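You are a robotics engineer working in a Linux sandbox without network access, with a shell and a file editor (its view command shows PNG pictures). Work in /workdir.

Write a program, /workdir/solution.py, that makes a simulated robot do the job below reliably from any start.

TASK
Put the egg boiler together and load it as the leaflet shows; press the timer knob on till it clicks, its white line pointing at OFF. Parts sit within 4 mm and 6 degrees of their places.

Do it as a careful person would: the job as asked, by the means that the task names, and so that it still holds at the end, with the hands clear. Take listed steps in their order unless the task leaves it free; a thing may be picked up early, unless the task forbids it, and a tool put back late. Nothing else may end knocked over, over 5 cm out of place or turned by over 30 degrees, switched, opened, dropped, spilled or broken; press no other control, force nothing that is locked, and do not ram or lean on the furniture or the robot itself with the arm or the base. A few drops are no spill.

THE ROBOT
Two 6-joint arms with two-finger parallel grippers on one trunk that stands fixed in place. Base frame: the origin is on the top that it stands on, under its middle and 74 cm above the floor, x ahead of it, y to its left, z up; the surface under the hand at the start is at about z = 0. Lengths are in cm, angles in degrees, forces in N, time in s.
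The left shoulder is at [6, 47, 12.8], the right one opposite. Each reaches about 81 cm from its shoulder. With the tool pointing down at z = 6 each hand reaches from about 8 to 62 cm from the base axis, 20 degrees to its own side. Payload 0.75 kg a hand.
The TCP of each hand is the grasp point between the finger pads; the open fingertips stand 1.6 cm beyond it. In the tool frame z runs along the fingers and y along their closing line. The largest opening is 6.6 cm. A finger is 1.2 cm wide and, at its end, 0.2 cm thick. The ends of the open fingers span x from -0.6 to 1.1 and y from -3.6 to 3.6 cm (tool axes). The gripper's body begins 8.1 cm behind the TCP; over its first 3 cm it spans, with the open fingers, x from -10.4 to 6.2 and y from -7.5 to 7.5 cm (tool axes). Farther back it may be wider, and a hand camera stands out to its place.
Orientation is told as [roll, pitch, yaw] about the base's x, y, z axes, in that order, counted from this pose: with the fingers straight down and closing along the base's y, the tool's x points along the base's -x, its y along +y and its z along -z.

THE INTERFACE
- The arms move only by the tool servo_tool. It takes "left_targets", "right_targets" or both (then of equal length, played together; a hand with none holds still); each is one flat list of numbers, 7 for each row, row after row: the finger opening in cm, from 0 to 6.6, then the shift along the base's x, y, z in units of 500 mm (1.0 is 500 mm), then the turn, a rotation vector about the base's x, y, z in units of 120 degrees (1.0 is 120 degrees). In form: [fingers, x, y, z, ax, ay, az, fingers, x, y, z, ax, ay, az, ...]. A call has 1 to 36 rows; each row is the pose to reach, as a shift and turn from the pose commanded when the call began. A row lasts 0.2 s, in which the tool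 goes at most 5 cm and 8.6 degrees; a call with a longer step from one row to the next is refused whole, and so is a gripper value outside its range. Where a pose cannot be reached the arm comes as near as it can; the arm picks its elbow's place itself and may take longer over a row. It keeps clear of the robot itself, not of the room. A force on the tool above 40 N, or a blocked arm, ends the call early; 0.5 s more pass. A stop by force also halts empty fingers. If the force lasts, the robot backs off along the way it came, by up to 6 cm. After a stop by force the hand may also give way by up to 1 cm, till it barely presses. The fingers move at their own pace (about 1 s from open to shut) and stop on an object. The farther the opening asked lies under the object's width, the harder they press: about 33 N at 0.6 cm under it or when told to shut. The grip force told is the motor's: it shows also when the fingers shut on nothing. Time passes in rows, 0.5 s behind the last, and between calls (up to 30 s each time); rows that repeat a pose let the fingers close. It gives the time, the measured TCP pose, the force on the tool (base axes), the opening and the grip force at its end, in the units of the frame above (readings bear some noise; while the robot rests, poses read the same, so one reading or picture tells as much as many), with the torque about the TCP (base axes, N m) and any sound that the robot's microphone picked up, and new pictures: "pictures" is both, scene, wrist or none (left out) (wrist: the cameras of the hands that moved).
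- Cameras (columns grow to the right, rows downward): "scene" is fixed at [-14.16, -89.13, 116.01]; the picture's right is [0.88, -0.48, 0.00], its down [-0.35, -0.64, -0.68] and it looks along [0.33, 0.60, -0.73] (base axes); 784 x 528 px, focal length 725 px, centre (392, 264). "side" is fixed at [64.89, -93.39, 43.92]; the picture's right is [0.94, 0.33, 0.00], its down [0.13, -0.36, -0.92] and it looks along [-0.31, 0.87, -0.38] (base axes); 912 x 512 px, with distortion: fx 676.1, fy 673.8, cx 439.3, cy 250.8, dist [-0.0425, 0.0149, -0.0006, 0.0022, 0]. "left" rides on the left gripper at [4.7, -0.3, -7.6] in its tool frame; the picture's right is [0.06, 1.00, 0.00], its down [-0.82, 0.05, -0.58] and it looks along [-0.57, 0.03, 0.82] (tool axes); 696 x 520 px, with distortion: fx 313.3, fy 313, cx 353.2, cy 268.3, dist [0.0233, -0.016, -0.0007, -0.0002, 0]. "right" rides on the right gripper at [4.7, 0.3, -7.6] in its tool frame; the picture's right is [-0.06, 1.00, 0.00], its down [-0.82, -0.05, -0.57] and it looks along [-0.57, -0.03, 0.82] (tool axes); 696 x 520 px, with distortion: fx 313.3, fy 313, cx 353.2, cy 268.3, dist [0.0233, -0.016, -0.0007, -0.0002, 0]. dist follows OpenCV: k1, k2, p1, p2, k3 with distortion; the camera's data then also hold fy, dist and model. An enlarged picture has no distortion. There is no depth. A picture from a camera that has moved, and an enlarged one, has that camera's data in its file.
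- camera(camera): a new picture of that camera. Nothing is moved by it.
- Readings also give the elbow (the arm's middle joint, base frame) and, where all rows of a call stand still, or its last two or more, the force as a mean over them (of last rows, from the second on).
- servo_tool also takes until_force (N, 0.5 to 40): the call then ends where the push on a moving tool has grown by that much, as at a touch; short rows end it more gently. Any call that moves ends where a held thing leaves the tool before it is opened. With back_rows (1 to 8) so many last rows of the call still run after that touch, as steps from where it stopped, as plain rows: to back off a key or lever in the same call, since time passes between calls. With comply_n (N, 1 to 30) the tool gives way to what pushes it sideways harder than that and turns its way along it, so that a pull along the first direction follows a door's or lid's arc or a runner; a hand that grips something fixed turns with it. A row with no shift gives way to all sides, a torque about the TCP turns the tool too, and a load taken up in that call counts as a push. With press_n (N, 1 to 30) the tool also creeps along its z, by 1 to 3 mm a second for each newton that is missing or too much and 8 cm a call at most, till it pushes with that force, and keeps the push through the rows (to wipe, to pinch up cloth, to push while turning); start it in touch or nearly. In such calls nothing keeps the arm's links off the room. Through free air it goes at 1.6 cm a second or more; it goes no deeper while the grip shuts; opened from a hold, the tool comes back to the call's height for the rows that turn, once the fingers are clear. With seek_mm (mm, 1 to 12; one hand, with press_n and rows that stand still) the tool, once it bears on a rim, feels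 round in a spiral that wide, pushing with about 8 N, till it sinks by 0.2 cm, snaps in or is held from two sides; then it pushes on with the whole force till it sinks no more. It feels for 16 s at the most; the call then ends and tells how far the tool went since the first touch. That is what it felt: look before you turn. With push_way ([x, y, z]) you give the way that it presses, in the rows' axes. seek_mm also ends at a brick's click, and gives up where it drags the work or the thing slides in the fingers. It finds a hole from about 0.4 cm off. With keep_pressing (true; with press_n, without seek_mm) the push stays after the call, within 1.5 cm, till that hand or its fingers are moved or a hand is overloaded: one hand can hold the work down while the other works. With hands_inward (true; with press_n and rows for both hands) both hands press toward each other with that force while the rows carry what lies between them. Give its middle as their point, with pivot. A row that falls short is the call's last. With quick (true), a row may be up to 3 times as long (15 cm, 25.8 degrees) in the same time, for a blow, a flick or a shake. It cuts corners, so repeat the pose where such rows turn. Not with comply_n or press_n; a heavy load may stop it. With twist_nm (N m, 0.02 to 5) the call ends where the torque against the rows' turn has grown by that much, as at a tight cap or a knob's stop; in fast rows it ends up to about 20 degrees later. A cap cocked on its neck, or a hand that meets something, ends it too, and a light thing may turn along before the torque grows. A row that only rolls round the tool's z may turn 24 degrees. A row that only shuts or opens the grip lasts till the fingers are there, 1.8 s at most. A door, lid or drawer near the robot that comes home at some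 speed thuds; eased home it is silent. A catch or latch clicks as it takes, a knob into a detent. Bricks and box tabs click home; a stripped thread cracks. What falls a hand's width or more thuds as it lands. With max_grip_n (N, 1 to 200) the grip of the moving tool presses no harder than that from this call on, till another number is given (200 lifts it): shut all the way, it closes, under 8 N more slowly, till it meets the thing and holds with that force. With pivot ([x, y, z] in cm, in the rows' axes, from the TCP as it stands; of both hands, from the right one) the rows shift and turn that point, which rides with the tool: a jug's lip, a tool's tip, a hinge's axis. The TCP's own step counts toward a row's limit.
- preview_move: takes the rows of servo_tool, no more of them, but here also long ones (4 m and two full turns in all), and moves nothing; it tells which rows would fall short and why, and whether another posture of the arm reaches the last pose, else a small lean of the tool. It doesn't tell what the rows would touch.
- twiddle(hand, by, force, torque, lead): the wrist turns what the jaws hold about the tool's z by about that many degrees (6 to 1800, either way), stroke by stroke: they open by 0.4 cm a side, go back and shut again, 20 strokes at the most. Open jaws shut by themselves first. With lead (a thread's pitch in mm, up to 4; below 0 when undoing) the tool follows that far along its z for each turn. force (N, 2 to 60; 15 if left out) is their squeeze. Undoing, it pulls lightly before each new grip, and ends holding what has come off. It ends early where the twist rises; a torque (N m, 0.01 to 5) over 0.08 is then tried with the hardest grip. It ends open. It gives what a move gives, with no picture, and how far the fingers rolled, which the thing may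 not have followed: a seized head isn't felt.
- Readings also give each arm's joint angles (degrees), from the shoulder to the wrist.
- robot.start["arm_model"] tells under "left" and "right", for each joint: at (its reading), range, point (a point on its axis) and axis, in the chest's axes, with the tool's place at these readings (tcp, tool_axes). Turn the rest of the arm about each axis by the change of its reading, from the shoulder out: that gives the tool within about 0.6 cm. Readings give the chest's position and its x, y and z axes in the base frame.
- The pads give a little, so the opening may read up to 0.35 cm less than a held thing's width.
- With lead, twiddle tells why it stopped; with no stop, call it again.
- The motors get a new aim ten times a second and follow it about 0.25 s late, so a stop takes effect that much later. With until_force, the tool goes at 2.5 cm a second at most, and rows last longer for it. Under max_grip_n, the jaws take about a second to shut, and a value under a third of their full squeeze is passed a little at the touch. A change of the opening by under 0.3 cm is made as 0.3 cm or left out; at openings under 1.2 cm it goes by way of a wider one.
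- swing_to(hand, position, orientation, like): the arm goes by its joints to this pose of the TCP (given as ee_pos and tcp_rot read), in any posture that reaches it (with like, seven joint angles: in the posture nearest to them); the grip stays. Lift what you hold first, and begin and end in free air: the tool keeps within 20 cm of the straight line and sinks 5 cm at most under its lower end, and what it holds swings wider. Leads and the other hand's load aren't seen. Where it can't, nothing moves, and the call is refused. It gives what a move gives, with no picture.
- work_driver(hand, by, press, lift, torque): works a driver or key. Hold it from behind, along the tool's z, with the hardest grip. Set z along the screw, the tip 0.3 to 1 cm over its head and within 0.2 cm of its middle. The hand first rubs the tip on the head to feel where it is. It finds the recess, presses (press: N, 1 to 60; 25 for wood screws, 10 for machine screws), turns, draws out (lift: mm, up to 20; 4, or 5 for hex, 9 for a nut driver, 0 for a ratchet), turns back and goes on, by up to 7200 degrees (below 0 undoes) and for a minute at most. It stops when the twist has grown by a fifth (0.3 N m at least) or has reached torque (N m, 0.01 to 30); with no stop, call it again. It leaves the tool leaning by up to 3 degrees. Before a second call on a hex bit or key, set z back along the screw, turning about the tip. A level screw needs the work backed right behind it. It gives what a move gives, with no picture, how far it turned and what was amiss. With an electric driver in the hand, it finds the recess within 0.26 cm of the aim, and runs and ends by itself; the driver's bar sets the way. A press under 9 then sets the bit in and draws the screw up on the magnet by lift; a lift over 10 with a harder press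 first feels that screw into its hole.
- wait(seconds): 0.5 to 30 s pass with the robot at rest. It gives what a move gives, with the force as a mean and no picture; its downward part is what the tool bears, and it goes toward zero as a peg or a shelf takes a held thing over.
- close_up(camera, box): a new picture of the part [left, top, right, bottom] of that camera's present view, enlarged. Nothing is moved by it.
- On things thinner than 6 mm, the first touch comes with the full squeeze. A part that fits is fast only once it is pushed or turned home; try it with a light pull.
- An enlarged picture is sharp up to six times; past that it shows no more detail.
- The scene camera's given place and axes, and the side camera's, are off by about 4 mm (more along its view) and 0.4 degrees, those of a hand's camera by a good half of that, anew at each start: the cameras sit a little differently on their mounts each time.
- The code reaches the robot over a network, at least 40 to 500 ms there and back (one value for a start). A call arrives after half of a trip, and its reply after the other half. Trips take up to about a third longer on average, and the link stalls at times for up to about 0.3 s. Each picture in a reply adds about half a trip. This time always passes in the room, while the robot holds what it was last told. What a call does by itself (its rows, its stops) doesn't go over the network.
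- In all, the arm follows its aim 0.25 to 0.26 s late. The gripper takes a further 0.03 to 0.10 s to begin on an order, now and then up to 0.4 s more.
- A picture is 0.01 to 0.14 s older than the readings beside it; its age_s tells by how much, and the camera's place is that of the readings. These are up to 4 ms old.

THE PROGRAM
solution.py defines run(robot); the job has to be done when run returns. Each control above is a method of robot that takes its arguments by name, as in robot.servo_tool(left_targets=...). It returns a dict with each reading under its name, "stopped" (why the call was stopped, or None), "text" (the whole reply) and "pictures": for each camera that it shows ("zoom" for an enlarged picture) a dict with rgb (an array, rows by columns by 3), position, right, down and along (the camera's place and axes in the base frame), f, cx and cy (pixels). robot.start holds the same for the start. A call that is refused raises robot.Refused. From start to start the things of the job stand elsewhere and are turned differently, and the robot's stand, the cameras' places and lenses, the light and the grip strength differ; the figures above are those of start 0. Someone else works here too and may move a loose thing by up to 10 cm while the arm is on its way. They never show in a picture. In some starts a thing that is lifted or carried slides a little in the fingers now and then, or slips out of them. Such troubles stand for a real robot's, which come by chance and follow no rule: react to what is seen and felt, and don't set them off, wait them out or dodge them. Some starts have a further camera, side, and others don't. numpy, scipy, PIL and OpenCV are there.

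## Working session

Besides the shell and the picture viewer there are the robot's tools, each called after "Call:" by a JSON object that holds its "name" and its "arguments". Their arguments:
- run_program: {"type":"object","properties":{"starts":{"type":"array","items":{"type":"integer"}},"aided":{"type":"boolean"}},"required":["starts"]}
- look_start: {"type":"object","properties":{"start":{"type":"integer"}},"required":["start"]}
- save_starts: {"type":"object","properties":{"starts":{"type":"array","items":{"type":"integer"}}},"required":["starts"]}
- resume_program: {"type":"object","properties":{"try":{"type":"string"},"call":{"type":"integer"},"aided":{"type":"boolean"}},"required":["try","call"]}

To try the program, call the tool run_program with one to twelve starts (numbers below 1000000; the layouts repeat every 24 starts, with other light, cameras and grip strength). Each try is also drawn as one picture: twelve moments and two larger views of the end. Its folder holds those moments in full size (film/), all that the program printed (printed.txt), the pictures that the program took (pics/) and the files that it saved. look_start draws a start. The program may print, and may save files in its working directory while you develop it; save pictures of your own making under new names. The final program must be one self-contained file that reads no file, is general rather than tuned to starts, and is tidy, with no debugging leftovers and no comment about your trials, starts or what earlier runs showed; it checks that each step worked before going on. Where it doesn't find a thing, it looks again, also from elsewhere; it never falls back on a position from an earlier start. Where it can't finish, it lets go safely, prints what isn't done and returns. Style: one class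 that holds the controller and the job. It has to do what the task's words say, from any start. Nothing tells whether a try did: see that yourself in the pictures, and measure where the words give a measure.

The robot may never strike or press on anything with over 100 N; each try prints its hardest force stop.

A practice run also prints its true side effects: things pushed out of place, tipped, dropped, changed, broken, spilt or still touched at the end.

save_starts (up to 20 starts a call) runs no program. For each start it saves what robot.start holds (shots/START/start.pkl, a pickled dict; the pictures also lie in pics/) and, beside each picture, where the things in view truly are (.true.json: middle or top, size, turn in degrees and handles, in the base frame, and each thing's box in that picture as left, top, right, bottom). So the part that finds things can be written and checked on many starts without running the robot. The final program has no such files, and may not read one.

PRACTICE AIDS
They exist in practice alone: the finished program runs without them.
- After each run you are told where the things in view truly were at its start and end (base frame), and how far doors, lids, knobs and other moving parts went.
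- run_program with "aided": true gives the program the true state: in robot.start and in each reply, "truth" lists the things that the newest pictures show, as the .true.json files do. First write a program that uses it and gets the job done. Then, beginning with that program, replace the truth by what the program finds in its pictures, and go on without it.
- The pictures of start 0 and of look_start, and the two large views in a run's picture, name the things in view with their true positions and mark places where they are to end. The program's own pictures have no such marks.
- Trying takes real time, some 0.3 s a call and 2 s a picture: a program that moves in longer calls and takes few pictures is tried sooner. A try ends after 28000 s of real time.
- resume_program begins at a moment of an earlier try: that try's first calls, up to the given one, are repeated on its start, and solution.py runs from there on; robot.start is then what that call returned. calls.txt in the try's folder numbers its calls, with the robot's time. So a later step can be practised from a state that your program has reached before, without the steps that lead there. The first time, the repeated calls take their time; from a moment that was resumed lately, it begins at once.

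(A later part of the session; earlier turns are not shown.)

```bash
cd /workdir; grep -v '^ *$' runs/010_start12/printed.txt
```

```text
[1 z-1] travel left [25.98 43.   27.79] q [-11. -17.  95.  -1. 102.   1.] miss [ 0.1   0.08 -0.48] 2.6s
[2 z-1] travel right [34.09  0.86 15.72] q [ 58.  53.  29.   4.  94. -25.] miss [0.11 0.19 0.28] 4.2s
null [0. 0. 0. 0. 0. 0.] [ 0.01  0.01  0.01 -0.   -0.01  0.01]
null [0. 0. 0. 0. 0. 0.] [ 0.02 -0.02  0.1  -0.   -0.08  0.02]
null [0. 0. 0. 0. 0. 0.] [ 0.05  0.1  -0.12 -0.05  0.1   0.05]
j4 [0.   0.   0.   0.   0.15 0.  ] [ 0.06  0.07  0.33 -0.08 -0.21 -0.07]
j4 [0.  0.  0.  0.  0.3 0. ] [ 0.07  0.04  0.42 -0.09 -0.28 -0.06]
j4 [0.   0.   0.   0.   0.45 0.  ] [ 0.06  0.07  0.74  0.2  -0.26 -0.16]
j4 [0.  0.  0.  0.  0.6 0. ] [ 0.08  0.11  0.72  0.15 -0.2  -0.14]
j4 [0.   0.   0.   0.   0.75 0.  ] [ 0.09  0.02  0.58  0.12  0.57 -0.2 ]
j4 [0.  0.  0.  0.  0.9 0. ] [ 0.09  0.05  0.53  0.12  0.37 -0.21]
j4 [0.  0.  0.  0.  0.9 0. ] [ 0.09  0.02  0.62  0.12  0.3  -0.21]
j4 [0.  0.  0.  0.  0.9 0. ] [ 0.11  0.09  0.53  0.08  0.43 -0.19]
j4 [0.   0.   0.   0.   0.75 0.  ] [ 0.1   0.15  0.42  0.12  0.6  -0.18]
j4 [0.  0.  0.  0.  0.6 0. ] [ 0.1   0.04  0.59  0.08  0.62 -0.19]
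j4 [0.   0.   0.   0.   0.45 0.  ] [ 0.1   0.25  0.05  0.13  0.87 -0.17]
j4 [0.  0.  0.  0.  0.3 0. ] [ 0.14  0.05  0.78  0.11 -0.33 -0.19]
j4 [0.   0.   0.   0.   0.15 0.  ] [ 0.14  0.05  0.81  0.11 -0.35 -0.2 ]
j4 [0. 0. 0. 0. 0. 0.] [ 0.14  0.21  0.13  0.11  0.38 -0.16]
j4 [ 0.    0.    0.    0.   -0.15  0.  ] [ 0.13  0.21  0.52  0.19 -0.64 -0.2 ]
j4 [ 0.   0.   0.   0.  -0.3  0. ] [ 0.13  0.16  0.61  0.19 -0.68 -0.2 ]
j4 [ 0.    0.    0.    0.   -0.45  0.  ] [ 0.13  0.13  0.67  0.05 -0.88 -0.22]
j4 [ 0.   0.   0.   0.  -0.6  0. ] [ 0.13  0.16  0.71 -0.04 -0.99 -0.23]
j4 [ 0.   0.   0.   0.  -0.6  0. ] [ 0.15  0.18  0.68 -0.04 -0.98 -0.21]
j2 [ 0.    0.    0.15  0.   -0.6   0.  ] [ 0.15  0.18  0.68 -0.04 -0.98 -0.21]
j2 [ 0.   0.   0.3  0.  -0.6  0. ] [ 0.17  0.17  1.41 -0.05 -1.49 -0.14]
j2 [ 0.    0.    0.45  0.   -0.6   0.  ] [ 0.16  0.14  1.48  0.15 -1.2  -0.42]
j2 [ 0.   0.   0.6  0.  -0.6  0. ] [ 0.16  0.16  1.63  0.11 -1.5  -0.45]
j2 [ 0.    0.    0.75  0.   -0.6   0.  ] [ 0.17  0.1   1.77 -0.07 -1.44 -0.44]
j2 [ 0.   0.   0.9  0.  -0.6  0. ] [ 0.15  0.21  2.03  0.11 -1.49 -0.46]
j2 [ 0.   0.   0.9  0.  -0.6  0. ] [ 0.15  0.2   2.06  0.11 -1.52 -0.47]
j2 [ 0.   0.   0.9  0.  -0.6  0. ] [ 0.16  0.15  2.14  0.11 -1.56 -0.46]
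j2 [ 0.    0.    0.75  0.   -0.6   0.  ] [ 0.15  0.02  2.36  0.12 -1.42 -0.46]
j2 [ 0.   0.   0.6  0.  -0.6  0. ] [ 0.14  0.09  1.9   0.16 -1.12 -0.46]
j2 [ 0.    0.    0.45  0.   -0.6   0.  ] [ 0.15  0.14  1.51  0.07 -0.82 -0.42]
j2 [ 0.   0.   0.3  0.  -0.6  0. ] [ 0.16  0.08  1.05  0.2  -0.79 -0.39]
j2 [ 0.    0.    0.15  0.   -0.6   0.  ] [ 0.14  0.15  0.85 -0.03 -0.89 -0.42]
j2 [ 0.   0.   0.   0.  -0.6  0. ] [ 0.17  0.2   0.26 -0.03 -0.57 -0.37]
j2 [ 0.    0.   -0.15  0.   -0.6   0.  ] [ 0.17  0.19  0.22  0.06 -0.48 -0.36]
j2 [ 0.   0.  -0.3  0.  -0.6  0. ] [ 0.17  0.11  0.37  0.14 -1.17 -0.38]
j2 [ 0.    0.   -0.45  0.   -0.6   0.  ] [ 0.18  0.08  0.42  0.09 -1.11 -0.36]
j2 [ 0.   0.  -0.6  0.  -0.6  0. ] [ 0.19  0.21 -0.05  0.11 -0.53 -0.42]
j2 [ 0.   0.  -0.6  0.  -0.6  0. ] [ 0.18  0.13  0.09  0.15 -0.68 -0.44]
j0 [ 0.15  0.   -0.6   0.   -0.6   0.  ] [ 0.18  0.13  0.06  0.15 -0.66 -0.44]
j0 [ 0.3  0.  -0.6  0.  -0.6  0. ] [ 0.2   0.18  0.25  0.13 -1.36 -0.35]
j0 [ 0.45  0.   -0.6   0.   -0.6   0.  ] [ 0.3   0.26  0.09  0.22 -1.23 -0.34]
j0 [ 0.6  0.  -0.6  0.  -0.6  0. ] [ 0.42  0.22  0.18  0.23 -1.28 -0.42]
j0 [ 0.75  0.   -0.6   0.   -0.6   0.  ] [ 0.74  0.26  0.13  0.01 -1.04 -0.4 ]
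j0 [ 0.9  0.  -0.6  0.  -0.6  0. ] [ 0.83  0.26  0.1   0.01 -1.   -0.4 ]
j0 [ 0.9  0.  -0.6  0.  -0.6  0. ] [ 0.86  0.25  0.11  0.01 -1.01 -0.38]
j0 [ 0.9  0.  -0.6  0.  -0.6  0. ] [ 0.87  0.27  0.06  0.   -0.98 -0.37]
j0 [ 0.75  0.   -0.6   0.   -0.6   0.  ] [ 0.88  0.25  0.1   0.   -0.99 -0.36]
j0 [ 0.6  0.  -0.6  0.  -0.6  0. ] [ 0.92  0.22  0.16 -0.04 -0.94 -0.32]
j0 [ 0.45  0.   -0.6   0.   -0.6   0.  ] [ 0.9   0.13  0.32  0.   -1.1  -0.35]
j0 [ 0.3  0.  -0.6  0.  -0.6  0. ] [ 0.82  0.26  0.06  0.04 -1.28 -0.33]
j0 [ 0.15  0.   -0.6   0.   -0.6   0.  ] [ 0.8   0.24  0.53 -0.   -1.64 -0.37]
j0 [ 0.   0.  -0.6  0.  -0.6  0. ] [ 0.49  0.19  0.77  0.09 -1.56 -0.39]
j0 [-0.15  0.   -0.6   0.   -0.6   0.  ] [ 0.45  0.22  0.69  0.09 -1.51 -0.42]
j0 [-0.3  0.  -0.6  0.  -0.6  0. ] [ 0.14  0.12  0.86  0.14 -1.67 -0.43]
j0 [-0.45  0.   -0.6   0.   -0.6   0.  ] [-0.03  0.09  0.88  0.19 -1.75 -0.51]
j0 [-0.6  0.  -0.6  0.  -0.6  0. ] [-0.04  0.15  0.17 -0.03 -0.87 -0.48]
j0 [-0.6  0.  -0.6  0.  -0.6  0. ] [-0.06  0.2   0.07 -0.03 -0.81 -0.49]
offsets {'left': array([0., 0., 0., 0., 0., 0.]), 'right': array([0., 0., 0., 0., 0., 0.])}
real 42 s {'servo_tool': 42}
```

```bash
cd /workdir; ls; wc -l core.py dev.py; sed -n 1,330p core.py
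```

```text
__pycache__
core.py
core_v1.py
dev.py
e2.py
err.pkl
exp1.py
m1.py
m2.py
m3.py
m4.py
m5.py
m6.py
m7.py
mont.py
pics
rep.py
runs
shots
solution.py
start0
t1.py
t2.py
t3.py
t4.py
t5.py
truth.py
v0.py
v1.py
view
  988 core.py
  113 dev.py
 1101 total
"""Assemble and load the egg boiler as its leaflet shows.

Every part has a model of its shape. Its outline is fitted to the cameras' pictures in one Kalman
filter that also learns the arms' joint offsets and the cameras' mounts. Grasps are chosen by reach
and clearance, and each part is looked at again once it has been let go.
Lengths are in cm and angles in radians unless they are written with DEG.
"""
from collections import namedtuple
from functools import lru_cache

import cv2
import numpy as np
from scipy.spatial import ConvexHull
from scipy.spatial.transform import Rotation

DEG = np.pi / 180
HANDS = ("left", "right")


# ---------------------------------------------------------------- rigid motions (4 x 4, stackable)

def rigid(shift=(0, 0, 0), turn=(0, 0, 0)):
    shift, turn = np.broadcast_arrays(np.asarray(shift, float), np.asarray(turn, float))
    T = np.zeros(shift.shape[:-1] + (4, 4))
    T[..., :3, :3] = Rotation.from_rotvec(turn.reshape(-1, 3).copy()).as_matrix().reshape(T[..., :3, :3].shape)
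    T[..., :3, 3], T[..., 3, 3] = shift, 1
    return T


def about(axis, angle):
    return rigid(turn=np.multiply.outer(angle, np.eye(3)[axis]))


def along(axis, length):
    return rigid(np.multiply.outer(length, np.eye(3)[axis]))


def turn_of(T):
    return Rotation.from_matrix(T[..., :3, :3].reshape(-1, 3, 3)).as_rotvec().reshape(T.shape[:-2] + (3,))


def moved(T, points):
    return points @ T[..., :3, :3].swapaxes(-1, -2) + T[..., None, :3, 3]


def lean_of(T):
    return np.arctan2(norm(T[..., :2, 2]), T[..., 2, 2])


def adjoint(T):
    """Turns a twist (turn, shift) in the frame T into one in T's parent."""
    R = T[:3, :3]
    return np.block([[R, 0 * R], [np.cross(T[:3, 3], R.T).T, R]])


def norm(vectors):
    return np.linalg.norm(vectors, axis=-1)


def unit(vectors):
    return vectors / (norm(vectors)[..., None] + 1e-12)


inv = np.linalg.inv


# ---------------------------------------------------------------- shapes

# Weights on log(r, g, b) that rise where a picture passes onto a thing of that colour.
COLOURS = {"red": (1, -1, 0), "yellow": (.5, .5, -1), "white": (-.2, -.2, 1), "black": (-.4, -.35, -.25),
           "steel": (-.3, -.7, 1), "haze": (0, 0, 1), "green": (-1, 1, 0)}
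CELL = 0.025


def band(r0, r1, z0, z1):
    return [(r0, z0), (r1, z0), (r1, z1), (r0, z1)]


def solid(profile, colour=None, at=(0, 0), half=(0, 0), kind="opaque", lowest=-9):
    """An (r, z) profile swept round a point, or round a rectangle with the half sides `half`.

    It holds a distance table and samples of its edges with the normals of the faces that meet there.
    kind is opaque, clear, hole (cuts the solids before it) or mark (an outline without a body).
    """
    profile, at, half = np.array(profile, float), np.array(at, float), np.array(half, float)
    count = 96 if profile[:, 0].max() > 3 else 48
    angle = np.arange(count + 1) * 2 * np.pi / count
    facet = np.c_[np.cos(angle), np.sin(angle)]
    out = unit(facet[1:] + facet[:-1])
    core = at + np.sign(out) * half
    rim, rim_out = core, out
    if half.any():
        for side in facet[:-1:count // 4].round():
            across = np.array([-side[1], side[0]])
            offsets = np.linspace(-1, 1, 30)[:, None] * across * half
            rim, rim_out = np.r_[rim, at + side * half + offsets], np.r_[rim_out, side + 0 * offsets]
    step = np.roll(profile, -1, 0) - profile
    normal = unit(np.c_[step[:, 1], -step[:, 0]])

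    def swept(rz, directions, origin=0):
        return np.c_[origin + rz[0] * directions, np.full(len(directions), rz[1])]

    edges = []
    for i, corner in enumerate(profile):
        if corner[0] > 0 and (kind != "hole" or corner[0] == profile[:, 0].min()):
            edges.append((swept(corner, rim_out, rim), swept(normal[i - 1], rim_out), swept(normal[i], rim_out)))
        if normal[i, 0] > 0.05 and kind != "hole":
            pieces = int(norm(step[i]) / 0.25) + 1
            edges += [(swept(corner + (k + 0.5) / pieces * step[i], out, core), swept(normal[i], facet[:-1]),
                       swept(normal[i], facet[1:])) for k in range(pieces)]
    edges = np.concatenate(edges, axis=1)
    low = np.array([-3, profile[:, 1].min() - 3])
    filled = np.zeros(((profile.max(0) + 3 - low) / CELL).astype(int)[::-1], np.uint8)
    for mirror in (1, -1):
        cv2.fillPoly(filled, [((profile * (mirror, 1) - low) / CELL).round().astype(np.int32)], 1)
    table = CELL * (cv2.distanceTransform(1 - filled, cv2.DIST_L2, 0) - cv2.distanceTransform(filled, cv2.DIST_L2, 0))
    return {"colour": colour, "kind": kind, "at": at, "half": half, "low": low, "table": table,
            "bore": profile[:, 0].min(), "edges": edges[:, edges[0, :, 2] > lowest]}


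def distance(body, points):
    """From points to a solid, negative inside; a hole has its bore for an inside. True up to 3 cm."""
    r = norm(np.maximum(np.abs(points[..., :2] - body["at"]) - body["half"], 0))
    if body["kind"] == "hole":
        return r - body["bore"]
    rows, columns = body["table"].shape
    return body["table"][np.clip((points[..., 2] - body["low"][1]) / CELL + 0.5, 0, rows - 1).astype(int),
                         np.minimum((r - body["low"][0]) / CELL + 0.5, columns - 1).astype(int)]


def shape(solids, circles, turns=1, **more):
    """A part: its solids, the (radius, height, colour, sign) circles by which it is first spotted,
    and how many of its turns about z look alike (0: all of them)."""
    points = np.concatenate([s["edges"][0] for s in solids])
    hull = points[ConvexHull(points).vertices]
    hull = hull[np.unique((hull / 0.8).round(), axis=0, return_index=True)[1]]
    middle = (points.min(0) + points.max(0)) / 2
    return {"solids": solids, "circles": circles, "turns": turns, "hull": hull, "middle": middle,
            "radius": norm(points - middle).max(), **more}


def rack(colour, holes, bore, top, lowest):
    post = [(0, .4), (.5, .4), (.5, top - 1.3), (.8, top - 1.3), (.8, top), (0, top)]
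    return ([solid(band(0, 7.2, 0, .4), colour, lowest=lowest)]
            + [solid(band(bore, bore + 1, 0, .4), colour, hole, kind="hole", lowest=lowest) for hole in holes]
            + [solid(post, colour)])


EGG_HOLES = [(3.1, 3.1), (3.1, -3.1), (-3.1, -3.1), (-3.1, 3.1)]
CUP_HOLES = [(0, 4.13), (0, -4.13)]
EGG = [(2.15 * np.sin(a) * (1 + .116 * np.cos(a)), -2.85 * np.cos(a)) for a in np.linspace(0, np.pi, 33)]

# Origins lie under the middle of each part, an egg's at its middle. The base's x points at OFF.
SHAPES = {
    "base": shape([
        solid([(6.67, 6.2), (8.35, 6.2), (8.35, 7), (7.65, 7), (7.65, 7.8), (7.45, 7.8), (7.45, 7), (6.67, 7)], "black"),
        solid(band(4.78, 5.25, 4, 4.37), "black"),
        solid(band(7, 8.35, 0, 1.3), "black", lowest=.2),
        solid([(0, 1.1), (8.28, 1.1), (8.28, 6.1), (6.9, 6.1), (6.9, 3.95), (0, 3.95)]),
        solid(band(0, 1.8, 0, 3.1), "black", (9.5, 0), (2.15, 1.65), lowest=.2)],
        [(8.35, 6.6, "black", 1), (6.67, 6.4, "black", -1)]),
    "knob": shape([solid(band(0, 1.4, 0, 1.8), "red", lowest=.3),
                   solid(band(0, .02, 1.8, 1.82), "white", (.66, 0), (.68, .11), "mark")], [(1.4, 1.1, "red", 1)]),
    "dish": shape([solid(band(0, 4.6, 1.56, 1.6), "steel", kind="mark"),
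                   solid([(0, 0), (4.6, 0), (4.6, 1.5), (4.5, 1.5), (4.5, .1), (0, .1)])], [(4.6, 1.6, "steel", 1)], 0),
    "egg rack": shape(rack("red", EGG_HOLES, 1.74, 5.2, -1), [(7.2, .3, "red", 1)], 4),
    "egg": shape([solid(EGG, "white")], [(2.3, 2.4, "white", 1)], 0),
    "ring": shape([solid(band(7.9, 8.15, 0, 6), "haze", kind="clear"),
                   solid(band(6.7, 8.15, 5.7, 6), "haze", kind="clear"),
                   solid(band(7.45, 7.65, 6, 6.8), kind="clear")],
                  [(6.7, 5.8, "haze", -1), (8.15, 5.8, "haze", 1)], 0),
    "cup rack": shape(rack("white", CUP_HOLES, 2.19, 4.6, .3), [(7.2, .4, "white", 1)], 2),
    "cup": shape([solid(band(0, 2.8, 1.3, 2.8), "yellow"),
                  solid([(0, 0), (1.5, 0), (2.1, .6), (2.1, 1.3), (0, 1.3)], "yellow", lowest=9e-1)],
                 [(2.8, 2.1, "yellow", 1)], 0),
    "lid": shape([solid([(0, 0), (8.15, 0), (8.15, 2.6), (7, 4.6), (3.8, 6.1), (0, 6.12)], "haze", kind="clear"),
                  solid([(0, 6.12), (.9, 6.12), (.9, 7.15), (1.5, 7.15), (1.5, 8.32), (0, 8.4)], "black")],
                 [(1.5, 7.7, "black", 1), (8.15, 1.5, "haze", 1)], 0),
}
PARTS = ["base", "knob", "dish", "egg rack", "egg 1", "egg 2", "egg 3", "egg 4", "ring", "cup rack",
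         "cup 1", "cup 2", "lid"]
BOARD = 0.8
SWELL = 0.5


def kind_of(name):
    return name.rstrip(" 1234")


# The gripper in its tool frame, as convex blocks; the fingers' y counts from their pads.
FINGER = [[(x, y, 1.6) for x in (-.08, .9) for y in (0, .17)]
          + [(-2, .5, -3), (2.4, .5, -3), (-1.9, 2.8, -3), (1.9, 2.8, -3)],
          [(x, y, z) for x, z in ((-2, -3), (2.3, -2.6), (3.1, -3.3), (3.1, -4.6), (-2.6, -4.3), (-2, -7.5), (2, -7.5))
           for y in (.5, 2.9)]]
BODY = [[(x, y, z) for x in xs for y in (-wide, wide) for z in zs] for xs, wide, zs in (
    ((-2.3, 2.3), 7.5, (-7.2, -10.2)), ((2.3, 6.2), 1.2, (-6.6, -8.9)), ((-10.8, -3), 2.8, (-9.2, -14)),
    ((-3.5, 3.2), 3.2, (-10, -22)))]


def gripper_blocks(opening):
    return [(np.array(block) + (0, opening / 2, 0)) * (1, side, 1) for block in FINGER for side in (1, -1)] + [
        np.array(block, float) for block in BODY]


@lru_cache
def gripper_cloud(opening):
    """Points on the gripper's edges; the two fingertips come first."""
    lines = [np.linspace(block[a], block[b], int(norm(block[a] - block[b]) / (.5 if i < 2 else 1.3)) + 2)
             for i, block in enumerate(gripper_blocks(opening))
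             for a, b in {tuple(sorted(face[[k, k - 1]])) for face in ConvexHull(block).simplices for k in range(3)}]
    return np.unique(np.concatenate(lines).round(1), axis=0)


# How each kind is gripped: at (r, z), with the fingertips `reach` beyond that; the width there, the
# openings to come and to go with, the squeeze (N), the most that the tool may lean (degrees), and
# the heights over its seat from which the part comes down and at which it enters.
Grip = namedtuple("Grip", "r z reach width come go force lean above enters")
GRIPS = {
    "knob": Grip(0, 1.2, .5, 2.8, 5, 4, 200, 45, 2, 1.1),
    "dish": Grip(4.55, 1.35, .35, .1, 2.5, .6, 200, 20, 5, .8),
    "egg rack": Grip(0, 4.55, .5, 1.6, 6.6, 4, 200, 45, 3, 1.2),
    "egg": Grip(0, -.3, .8, 4.3, 6.4, 5.4, 10, 70, 4, 1.2),
    "ring": Grip(7.42, 5.85, .8, 1.45, 4, 2.8, 200, 35, 7, 1.2),
    "cup rack": Grip(0, 3.95, .5, 1.6, 6.6, 4, 200, 50, 3, 1.2),
    "cup": Grip(0, 2.15, .4, 5.6, 6.6, 6.6, 12, 45, 3.5, 1.6),
    "lid": Grip(0, 7.75, .5, 3, 6.6, 5, 200, 55, 6, 1.2),
}

# What each kind rests on in the end, and where.
SEATS = {"knob": ("base", [(10.6, 0, 3.2)]), "dish": ("base", [(0, 0, 4)]), "egg rack": ("base", [(0, 0, 7)]),
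         "egg": ("egg rack", [(*hole, 2.32) for hole in EGG_HOLES]), "ring": ("base", [(0, 0, 7)]),
         "cup rack": ("ring", [(0, 0, 6)]), "cup": ("cup rack", [(*hole, -.9) for hole in CUP_HOLES]),
         "lid": ("ring", [(0, 0, 6)])}


class EggBoilerJob:
    """The controller of both arms and the job that they do."""

    def __init__(self, robot):
        self.robot = robot
        model = robot.start["arm_model"]
        self.shoulder = {h: np.add(model[h]["point"][1], robot.start["chest position"]) for h in HANDS}
        joints = np.array([model["left"]["point"][j] for j in (1, 3, 5)] + [model["left"]["tcp"]])
        self.links = norm(np.diff(joints, axis=0))
        self.limits = DEG * np.array([(-170, 170), (-90, 78), (10, 163), (-168, 168), (16, 121), (-168, 168)])
        self.play = {h: DEG * np.array([.2, .42, .45, .22, .2, .25]) for h in HANDS}
        self.slack = {h: np.zeros(6) for h in HANDS}
        self.opening = {h: 6.6 for h in HANDS}
        self.done, self.gaps = [], {}
        self.reading = robot.start
        self.joints = {h: self.read_joints(h) for h in HANDS}
        self.lens = {name: robot.start["pictures"][name] for name in HANDS + ("scene",)}

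        # The filter: six errors (turn, shift) for each frame, and for each arm's joint offsets.
        frames = list(HANDS) + [c + " camera" for c in self.lens] + PARTS
        self.slot = {n: slice(6 * i, 6 * i + 6) for i, n in enumerate(frames + [h + " joints" for h in HANDS])}
        self.cov = np.eye(6 * len(self.slot))
        self.offset = {h: np.zeros(6) for h in HANDS}
        self.parent, self.local = {}, {}
        for hand in HANDS:
            self.put(hand, rigid(), None, .2 * DEG, .1)
            self.cov[self.slot[hand + " joints"], self.slot[hand + " joints"]] = np.diag(
                (DEG * np.array([2, 1, 1.2, 3.5, 2, 3.5])) ** 2)
        for name, lens in self.lens.items():
            T = rigid(lens["position"])
            T[:3, :3] = np.transpose([lens["right"], lens["down"], lens["along"]])
            self.put(name + " camera", rigid(T[:3, 3], turn_of(T)), name if name in HANDS else None, .4 * DEG, .4)

    # ------------------------------------------------------------ kinematics

    def chain(self, hand, q):
        """The frames of the six joints and of the tool, for angles (heading, upper arm's lean, elbow,
        forearm's roll, wrist's bend, tool's roll)."""
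        upper, fore, tool = self.links
        frames = [rigid(self.shoulder[hand])]
        for i, (axis, length) in enumerate(((2, 0), (1, upper), (1, 0), (2, fore), (1, 0), (2, tool))):
            frames.append(frames[-1] @ about(axis, q[..., i]) @ along(2, length))
        return frames

    def angles(self, hand, T):
        """Joint angles for tool poses, elbow up and wrist bent forward."""
        upper, fore, tool = self.links
        wrist = T[..., :3, 3] - tool * T[..., :3, 2] - self.shoulder[hand]
        span = norm(wrist)
        heading = np.arctan2(wrist[..., 1], wrist[..., 0])
        elbow = np.arccos(np.clip((span ** 2 - upper ** 2 - fore ** 2) / (2 * upper * fore), -1, 1))
        lean = np.arccos(wrist[..., 2] / span) - np.arctan2(fore * np.sin(elbow), upper + fore * np.cos(elbow))
        R = inv(about(2, heading) @ about(1, lean + elbow)) @ T
        return np.stack([heading, lean, elbow, np.arctan2(R[..., 1, 2], R[..., 0, 2]),
                         np.arccos(np.clip(R[..., 2, 2], -1, 1)), np.arctan2(R[..., 2, 1], -R[..., 2, 0])], -1)

    def read_joints(self, hand):
        turn = Rotation.from_euler("xyz", self.reading[hand + "_tcp_rot"], degrees=True).as_rotvec()
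        return self.angles(hand, rigid(self.reading[hand + "_ee_pos"], turn) @ about(1, np.pi))

    def solve(self, hand, T):
        """The joint readings at which the tool truly stands at T."""
        return self.angles(hand, T @ inv(self.local[hand])) - self.offset[hand]

    def strain(self, hand, T):
        """How awkward poses are for the arm; infinite where it cannot take them."""
        q = self.solve(hand, T)
        room = np.minimum(q - self.limits[:, 0], self.limits[:, 1] - q)
        cost = (np.maximum(1 - room / (DEG * np.array([20, 10, 25, 20, 15, 20])), 0) ** 2).sum(-1)
        return np.where((room > 0).all(-1), cost + .05 * (q[..., [3, 5]] ** 2).sum(-1), np.inf)

    # ------------------------------------------------------------ the filter

    def pose(self, name):
        if name in HANDS:
            return self.chain(name, self.joints[name] + self.offset[name])[-1] @ self.local[name]
        return self.pose(self.parent[name]) @ self.local[name] if self.parent[name] else self.local[name]

    def twists(self, name):
        """How each of the filter's errors moves that frame."""
        S = self.twists(self.parent[name]) if self.parent[name] else np.zeros((6, len(self.cov)))
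        S[:, self.slot[name]] = adjoint(self.pose(name))
        if name in HANDS:
            frames = self.chain(name, self.joints[name] + self.offset[name])
            S[:, self.slot[name + " joints"]] = np.transpose(
                [adjoint(T)[:, axis] for T, axis in zip(frames, (2, 1, 1, 2, 1, 2))])
        return S

    def put(self, name, T, parent, turn, shift, pivot=(0, 0, 0)):
        """Set a frame anew, unsure by `turn` about `pivot` and by `shift`, in its own axes."""
        self.parent[name], self.local[name] = parent, inv(self.pose(parent)) @ T if parent else T
        self.cov[self.slot[name]] = self.cov[:, self.slot[name]] = 0
        self.loosen(name, turn, shift, pivot)

    def loosen(self, name, turn, shift, pivot=(0, 0, 0)):
```

```bash
cd /workdir; sed -n 330,680p core.py
```

```text
    def loosen(self, name, turn, shift, pivot=(0, 0, 0)):
        spread = adjoint(rigid(pivot)) * np.r_[np.broadcast_to(turn, 3), np.broadcast_to(shift, 3)]
        self.cov[self.slot[name], self.slot[name]] += spread @ spread.T

    def nudge(self, change):
        for name, T in self.local.items():
            self.local[name] = T @ rigid(change[self.slot[name]][3:], change[self.slot[name]][:3])
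        for hand in HANDS:
            self.offset[hand] = self.offset[hand] + change[self.slot[hand + " joints"]]

    def snapshot(self):
        return dict(self.parent), dict(self.local), dict(self.offset), self.cov.copy()

    def restore(self, state):
        self.parent, self.local, self.offset, self.cov = (part.copy() for part in state)

    def known(self):
        return [name for name in PARTS if name in self.local]

    def forget(self, name):
        self.local.pop(name, None)

    def middle(self, name):
        return moved(self.pose(name), SHAPES[kind_of(name)]["middle"][None])[0]

    # ------------------------------------------------------------ seeing

    def project(self, view, points):
        """Pixels and depths of points in the base frame."""
        seen = moved(inv(self.pose(view["frame"])), points)
        depth = np.maximum(seen[..., 2], .1)
        return seen[..., :2] / depth[..., None] * view["f"] + (view["cx"] - .5, view["cy"] - .5), depth

    def picture(self, camera, points=None, margin=1.5):
        """A picture enlarged round these points, or of the whole view; None if they lie outside it."""
        size = np.array(self.lens[camera]["rgb"].shape[1::-1])
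        low, high = np.zeros(2), size
        if points is not None:
            pixels, depth = self.project({**self.lens[camera], "frame": camera + " camera"}, points)
            pad = margin * self.lens[camera]["f"] / depth.mean()
            low, high = np.maximum(pixels.min(0) - pad, 0), np.minimum(pixels.max(0) + pad, size)
            if (high - low < pad).any():
                return None
            half = size / 2 * max(((high - low) / size).max(), 1 / 5)
            centre = np.clip((low + high) / 2, half, size - half)
            low, high = centre - half, centre + half
        shot = self.robot.close_up(camera=camera, box=[int(round(c)) for c in (*low, *high)])["pictures"]["zoom"]
        return {"frame": camera + " camera", "f": shot["f"], "cx": shot["cx"], "cy": shot["cy"], "size": size,
                "image": cv2.GaussianBlur(shot["rgb"].astype(np.float32), (0, 0), 1)}

    @staticmethod
    def sample(image, pixels):
        pixels = pixels.astype(np.float32)
        return cv2.remap(image, pixels[..., 0], pixels[..., 1], cv2.INTER_LINEAR, borderMode=cv2.BORDER_REPLICATE)

    def in_view(self, view, points):
        """Which points lie in the picture and behind neither gripper."""
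        pixels, depth = self.project(view, points)
        free = (pixels > 4).all(-1) & (pixels < view["size"] - 5).all(-1) & (depth > 1)
        for hand in HANDS:
            to_tool = inv(self.pose(hand))
            eye, ends = (to_tool @ self.pose(view["frame"]))[:3, 3], moved(to_tool, points[free])
            blocks = gripper_blocks(self.reading[hand + "_gripper_width"])
            hidden = np.zeros(len(ends), bool)
            for block in blocks[:4] if view["frame"].startswith(hand) else blocks:
                planes = ConvexHull(block).equations
                gap, rate = .15 - planes[:, 3] - planes[:, :3] @ eye, (ends - eye) @ planes[:, :3].T + 1e-9
                hidden |= (np.where(rate < 0, gap / rate, 0).max(1, initial=0)
                           < np.where(rate > 0, gap / rate, 1).min(1, initial=1))
            free[free] = ~hidden
        return free

    def outline(self, view, name, T, spacing=5, others=True):
        """The part's outline as it would show at T: its points, their normals, and colour weights."""
        eye = (inv(T) @ self.pose(view["frame"]))[:3, 3]
        found = []
        for body in SHAPES[kind_of(name)]["solids"]:
            if body["colour"]:
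                points, one, two = body["edges"]
                a, b = ((eye - points) * one).sum(1), ((eye - points) * two).sum(1)
                keep = np.nonzero(a * b < 0)[0]
                cells = self.project(view, moved(T, points[keep]))[0] // spacing
                keep = keep[np.unique(cells @ (1e5, 1), return_index=True)[1]]
                normals = unit(np.abs(b[keep, None]) * one[keep] + np.abs(a[keep, None]) * two[keep])
                found.append(np.stack([points[keep], normals, 0 * normals + COLOURS[body["colour"]]]))
        edge = np.concatenate(found, axis=1)
        edge = edge[:, self.in_view(view, moved(T, edge[0]))]
        # Drop what a solid hides, and what has a solid of its own colour for a background.
        start = moved(T, edge[0] + .1 * edge[1])
        ray = unit(self.pose(view["frame"])[:3, 3] - start)
        keep = np.ones(len(start), bool)
        for other in [name] + [n for n in self.known() if others and n != name]:
            model, to_part = SHAPES[kind_of(other)], inv(T if other == name else self.pose(other))
            origin, way = moved(to_part, start), ray @ to_part[:3, :3].T
            nearest = ((model["middle"] - origin) * way).sum(1)
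            near = np.nonzero(keep & (norm(origin + nearest[:, None] * way - model["middle"]) < model["radius"]))[0]
            steps = nearest[near, None] + np.arange(model["radius"], -model["radius"], -.03 * spacing)
            trace = origin[near, None] + steps[..., None] * way[near, None]
            hit = np.zeros(steps.shape, int)
            for body in model["solids"]:
                if body["kind"] in ("opaque", "hole"):
                    alike = (edge[2, near] == COLOURS.get(body["colour"], 9)).all(1)[:, None] & (other == name)
                    hit = np.where(distance(body, trace) < 0, (1 + alike) * (body["kind"] != "hole"), hit)
            first = np.arange(len(near)), (hit > 0).argmax(1)
            keep[near] = (hit[first] == 0) | (hit[first] == 1) & (steps[first] < .3)
        return edge[:, keep]

    def trace(self, view, T, edge):
        """An outline in the picture: pixels, outward directions, and how a twist moves it outward."""
        points, camera = moved(T, edge[0]), self.pose(view["frame"])
        pixels, depth = self.project(view, points)
        out = unit(edge[1] @ T[:3, :3].T @ camera[:3, :2])
        slope = np.c_[out * view["f"], -(out * (pixels - (view["cx"], view["cy"]))).sum(1)] / depth[:, None]
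        slope = slope @ camera[:3, :3].T
        return pixels, out, np.c_[np.cross(points, slope), slope]

    def best_shift(self, view, pixels, out, colours, window):
        """The shift of an outline within the window that best parts its colours, and its score."""
        step = max(1.5, window / 12)
        grid = np.mgrid[-window:window + .1:step, -window:window + .1:step].reshape(2, -1, 1).transpose(1, 2, 0)
        inner, outer = (np.log(self.sample(view["image"], pixels + grid + side * (step + 1) * out) + 12)
                        for side in (-1, 1))
        score = np.clip(((inner - outer) * colours).sum(2), -.1, .25).mean(1) / .25
        best = (score - .03 * norm(grid[:, 0]) / window).argmax()
        return grid[best, 0], score[best]

    def edges(self, view, pixels, out, colours, reach):
        """The likeliest edge across each outline point, and its strength from 0 to 1."""
        steps = np.arange(-reach - 2, reach + 2.1, .5)
        line = pixels[:, None] + steps[:, None] * out[:, None]
        rgb = sum(self.sample(view["image"], line + side * out[:, None, ::-1] * (1, -1)) for side in (-2, 0, 2)) / 3
        feature = (np.log(rgb + 12) * colours[:, None]).sum(2)
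        drop, change, steps = (feature[:, :-4] - feature[:, 4:]) / 2, norm(rgb[:, :-4] - rgb[:, 4:]), steps[2:-2]
        before, here, after = change[:, :-2], change[:, 1:-1], change[:, 2:]
        drop = np.where((here > before) & (here >= after), np.maximum(drop[:, 1:-1] - .006, 0), 0)
        best = (drop / (drop + .08) * np.exp(-(steps[1:-1] / reach) ** 2)).argmax(1)
        at = np.arange(len(pixels)), best
        fine = np.clip((before[at] - after[at]) / np.minimum(before[at] - 2 * here[at] + after[at], -1e-6), -1, 1)
        return pixels + (steps[best + 1] + fine / 4)[:, None] * out, drop[at] / (drop[at] + .015)

    def fit(self, view, name, edge=None):
        """Update the filter from the part's outline. Gives the share of the outline that the picture
        bears out, or None if too little of the part is in view."""
        fixed, change = edge is not None, np.zeros(len(self.cov))
        edge = edge if fixed else self.outline(view, name, self.pose(name))
        if edge.shape[1] < 12:
            return None
        prior = inv(self.cov)
        S = self.twists(name) - self.twists(view["frame"])
        pixels, out, slope = self.trace(view, self.pose(name), edge)
        doubt = np.sqrt(np.einsum("ij,jk,ik->i", slope, S @ self.cov @ S.T, slope)).max()
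        scale = view["f"] / self.project(view, moved(self.pose(name), edge[0]))[1].mean()
        shift, _ = self.best_shift(view, pixels, out, edge[2], min(3 * doubt + 3, 3 * scale))
        noise, swell = np.hypot(.5, .02 * scale), 0
        for turn, reach in enumerate(np.geomspace(np.clip(doubt, 4, max(4, .8 * scale)), 2 + noise, 6)):
            if turn and not fixed:
                edge = self.outline(view, name, self.pose(name)) if turn in (2, 4) else edge
                if edge.shape[1] < 12:
                    return 0
            pixels, out, _ = self.trace(view, self.pose(name), edge)
            target, strength = self.edges(view, pixels + shift * (turn == 0), out, edge[2], reach)
            S = self.twists(name) - self.twists(view["frame"])
            miss = ((pixels + shift * (turn == 0) - target) * out).sum(1) - swell
            for _ in range(3):
                weight = strength / (1 + (miss / max(noise, reach / 3)) ** 2) ** 2 * min(1, 40 / len(miss)) / noise ** 2
                pixels, _, slope = self.trace(view, self.pose(name), edge)
                miss = ((pixels - target) * out).sum(1)
                # Blur swells or shrinks a whole outline by part of a pixel; that is estimated along.
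                share = weight / (weight.sum() + 1 / SWELL ** 2)
                weighed = (slope - share @ slope).T * weight
                information = prior + S.T @ (weighed @ slope) @ S
                step = np.linalg.solve(information, -prior @ change - S.T @ (weighed @ miss))
                self.nudge(step)
                change += step
                miss += slope @ (S @ step)
                swell = share @ miss
                miss -= swell
        self.cov = inv(information)
        self.cov = (self.cov + self.cov.T) / 2
        surprise = max(change @ prior @ change - 25, 0) / 100
        return (strength / (1 + (miss / (2 * noise)) ** 4)).mean() - surprise

    def track(self, view, name):
        """Fit a known part: True if it is there, False if not, None if the view cannot tell."""
        before = self.snapshot()
        support = self.fit(view, name)
        seen = None if support is None else bool(support > self.enough(name))
        if not seen:
            self.restore(before)
        return seen

    @staticmethod
    def enough(name):
        return .3 if kind_of(name) in ("ring", "lid") else .5

    def hull(self, *names):
        return np.concatenate([moved(self.pose(name), SHAPES[kind_of(name)]["hull"]) for name in names])

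    def look(self, camera, *names):
        """Take a close picture of these parts and track them; tells of the last one."""
        view = self.picture(camera, self.hull(*names))
        return view and [self.track(view, name) for name in names][-1]

    def discover(self, view, name):
        """Search a whole picture for the part, and make sure of it in a close one."""
        before = self.snapshot()
        if not self.find(view, name):
            return False
        close, spot = self.picture(view["frame"].split()[0], self.hull(name)), self.pose(name)[:2, 3]
        self.restore(before)
        return self.find(close, name, [spot])

    def spots(self, view, name):
        """Places on the table at which the picture shows the part's circles, the best first."""
        cell = .25
        ground = np.stack(np.meshgrid(np.arange(6, 68, cell), np.arange(-62, 62, cell), indexing="ij"), -1)
        score, circles = 0, SHAPES[kind_of(name)]["circles"]
        for radius, height, colour, sign in circles:
            points = np.dstack([ground, np.full(ground.shape[:2], height + BOARD)])
            feature = np.log(self.sample(view["image"], self.project(view, points)[0]) + 12) @ COLOURS[colour]
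            slope = np.array(np.gradient(cv2.GaussianBlur(feature, (0, 0), 1.2)))
            free = cv2.resize(self.in_view(view, points[::4, ::4].reshape(-1, 3)).astype(float).reshape(
                points[::4, ::4].shape[:2]), feature.shape[::-1]) > .9
            slope *= free / (np.hypot(*slope) + .02)
            cells = int(radius / cell) + 5
            offsets = np.mgrid[-cells:cells + 1, -cells:cells + 1] * cell
            span = np.hypot(*offsets) + 1e-9
            ring = np.exp(-((span - radius) / .35) ** 2)
            kernels = -sign * offsets / span * ring / ring.sum() / len(circles)
            score = score + sum(cv2.filter2D(s, -1, k, borderType=cv2.BORDER_CONSTANT) for s, k in zip(slope, kernels))
        peaks = (score == cv2.dilate(score, np.ones((11, 11)))) & (score > .15)
        return ground[peaks][np.argsort(-score[peaks])]

    def lies(self, name):
        """The ways in which a loose part may rest, as poses over a point of the table."""
        if kind_of(name) == "egg":
            lying = along(2, 2.3) @ about(2, np.arange(0, 360, 20) * DEG) @ about(1, 90 * DEG)
            return np.concatenate([along(2, [3, 4.2]), lying])
        turns = SHAPES[kind_of(name)]["turns"]
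        yaws = np.arange(0, 360 / turns, 30 / turns) if turns else np.zeros(1)
        return along(2, 0 if name == "base" else .7) @ about(2, yaws * DEG)

    def put_loose(self, name, T):
        """Enter a part that rests at about T."""
        if kind_of(name) == "egg":
            self.put(name, T, None, (.2, .2, .01), 1)
        else:
            tilt, height = {"base": (.1, .03), "ring": (4, .4), "lid": (4, .4)}.get(name, (.5, .4))
            self.put(name, T, None, (tilt * DEG, tilt * DEG, .15 if SHAPES[kind_of(name)]["turns"] else .01),
                     (2, 2, height))

    def likeliest(self, view, name, poses, slip):
        """These poses of the part, ordered by how well the picture shows it within `slip` cm of them."""
        scores = np.full(len(poses), -1.)
        for i, T in enumerate(poses):
            edge = self.outline(view, name, T, 8, others=False)
            if edge.shape[1] > 8:
                scale = view["f"] / self.project(view, T[None, :3, 3])[1][0]
                pixels, out, _ = self.trace(view, T, edge)
                scores[i] = self.best_shift(view, pixels, out, edge[2], max(slip * scale, 1.5))[1]
        return poses[np.argsort(-scores)]

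    def find(self, view, name, spots=None):
        """Search a picture for a part whose place is not known, at the given spots or all over it."""
        self.forget(name)
        before, best = self.snapshot(), (self.enough(name) + .05, None)
        turns, closely = SHAPES[kind_of(name)]["turns"], spots is not None
        if not closely:
            taken = [n for n in self.known() if self.parent[n] not in HANDS]
            spots = [spot for spot in self.spots(view, name)
                     if all(norm(spot - self.middle(n)[:2]) > .55 * SHAPES[kind_of(n)]["radius"] + 1 for n in taken)][:4]
        for spot in spots:
            for T in self.likeliest(view, name, rigid((*spot, 0)) @ self.lies(name), .6)[:1 if turns else 2 + 2 * closely]:
                self.put_loose(name, T)
                support = self.fit(view, name)
                if turns and closely and support:
                    T = self.likeliest(view, name, self.pose(name) @ about(2, np.arange(0, 360 / turns, 3) * DEG), .1)[0]
                    self.restore(before)
                    self.put_loose(name, T)
                    support = self.fit(view, name)
                if support and support > best[0] and self.shown(view, name) > .85:
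                    best = support, self.snapshot()
                self.restore(before)
        if best[1]:
            self.restore(best[1])
        return bool(best[1])

    def shown(self, view, name):
        """The share of the part that lies in the picture's free area."""
        return self.in_view(view, self.hull(name)).mean()

    def find_fingers(self, hand):
        """Learn from the open fingertips how the camera sits on its hand."""
        eye, pieces = self.local[hand + " camera"][:3, 3], []
        for side in (1, -1):
            corners = np.array([(1.15, .74, .6), (.9, .17, 1.6), (.9, 0, 1.6), (-.08, 0, 1.6), (-.5, .115, .6)])
            corners = (corners + (0, self.reading[hand + "_gripper_width"] / 2, 0)) * (1, side, 1)
            for a, b in zip(corners[[0, 2, 3]], corners[[1, 3, 4]]):
                points = a + np.linspace(.15, .85, 10)[:, None] * (b - a)
                normals = unit(np.cross(b - a, points - eye))
                normals *= np.sign(normals @ (a - corners.mean(0)))[:, None]
                pieces.append([points, normals, 0 * points + COLOURS["black"]])
        edge = np.concatenate(pieces, axis=1)
        view, before = self.picture(hand, moved(self.pose(hand), edge[0]), .8), self.snapshot()
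        if self.fit(view, hand, edge) < .6:
            self.restore(before)
            return False
        return True

    # ------------------------------------------------------------ moving

    def note(self, reply):
        """Take in a reply's readings. What the arm's model misses fades as the arm moves on."""
        self.reading = reply
        for hand in HANDS:
            q = self.read_joints(hand)
            travel = norm(q - self.joints[hand])
            self.joints[hand] = q
            if travel > .3 * DEG:
                kept = .9 * np.exp(-travel / (60 * DEG))
                self.local[hand] = rigid(kept * self.local[hand][:3, 3], kept * turn_of(self.local[hand]))
                self.cov[self.slot[hand]] *= kept
                self.cov[:, self.slot[hand]] *= kept
                self.loosen(hand, .2 * DEG * np.sqrt(1 - kept ** 2), .1 * np.sqrt(1 - kept ** 2))

    def follow(self, hand, path, rest=1, **options):
        """Drive through joint readings, one a row. Each joint's aim leads it by its play, which makes
        up for friction. Tells whether the arm got through without being stopped."""
        last, slack, aims = self.joints[hand], self.slack[hand], []
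        origin = last + slack
        for q in path:
            going = np.abs(q - last) > .04 * DEG
            slack, last = np.where(going, np.sign(q - last) * self.play[hand], slack), np.where(going, q, last)
            aims.append(last + slack)
        poses = self.chain(hand, np.array([origin] + aims + aims[-1:] * rest))[-1]
        while len(poses) > 1:
            turns = turn_of(poses[1:37] @ inv(poses[0]))
            count = int(np.cumprod(norm(turns) < 150 * DEG).sum())
            rows = np.c_[np.full(count, self.opening[hand]), (poses[1:count + 1, :3, 3] - poses[0, :3, 3]) / 50,
                         turns[:count] / (120 * DEG)]
            self.note(self.robot.servo_tool(**{hand + "_targets": rows.ravel().tolist()}, **options))
            poses = poses[count:]
            if self.reading["stopped"]:
                self.slack[hand] = np.zeros(6)
                return False
        self.slack[hand] = np.clip(aims[-1] - self.joints[hand], -self.play[hand], self.play[hand])
        return True

    def paced(self, hand, waypoints, pace):
        """Rows along a line of joint waypoints, at most `pace` cm apart and eased at both ends."""
        line = np.concatenate([np.linspace(a, b, 12, endpoint=False) for a, b in zip(waypoints, waypoints[1:])]
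```

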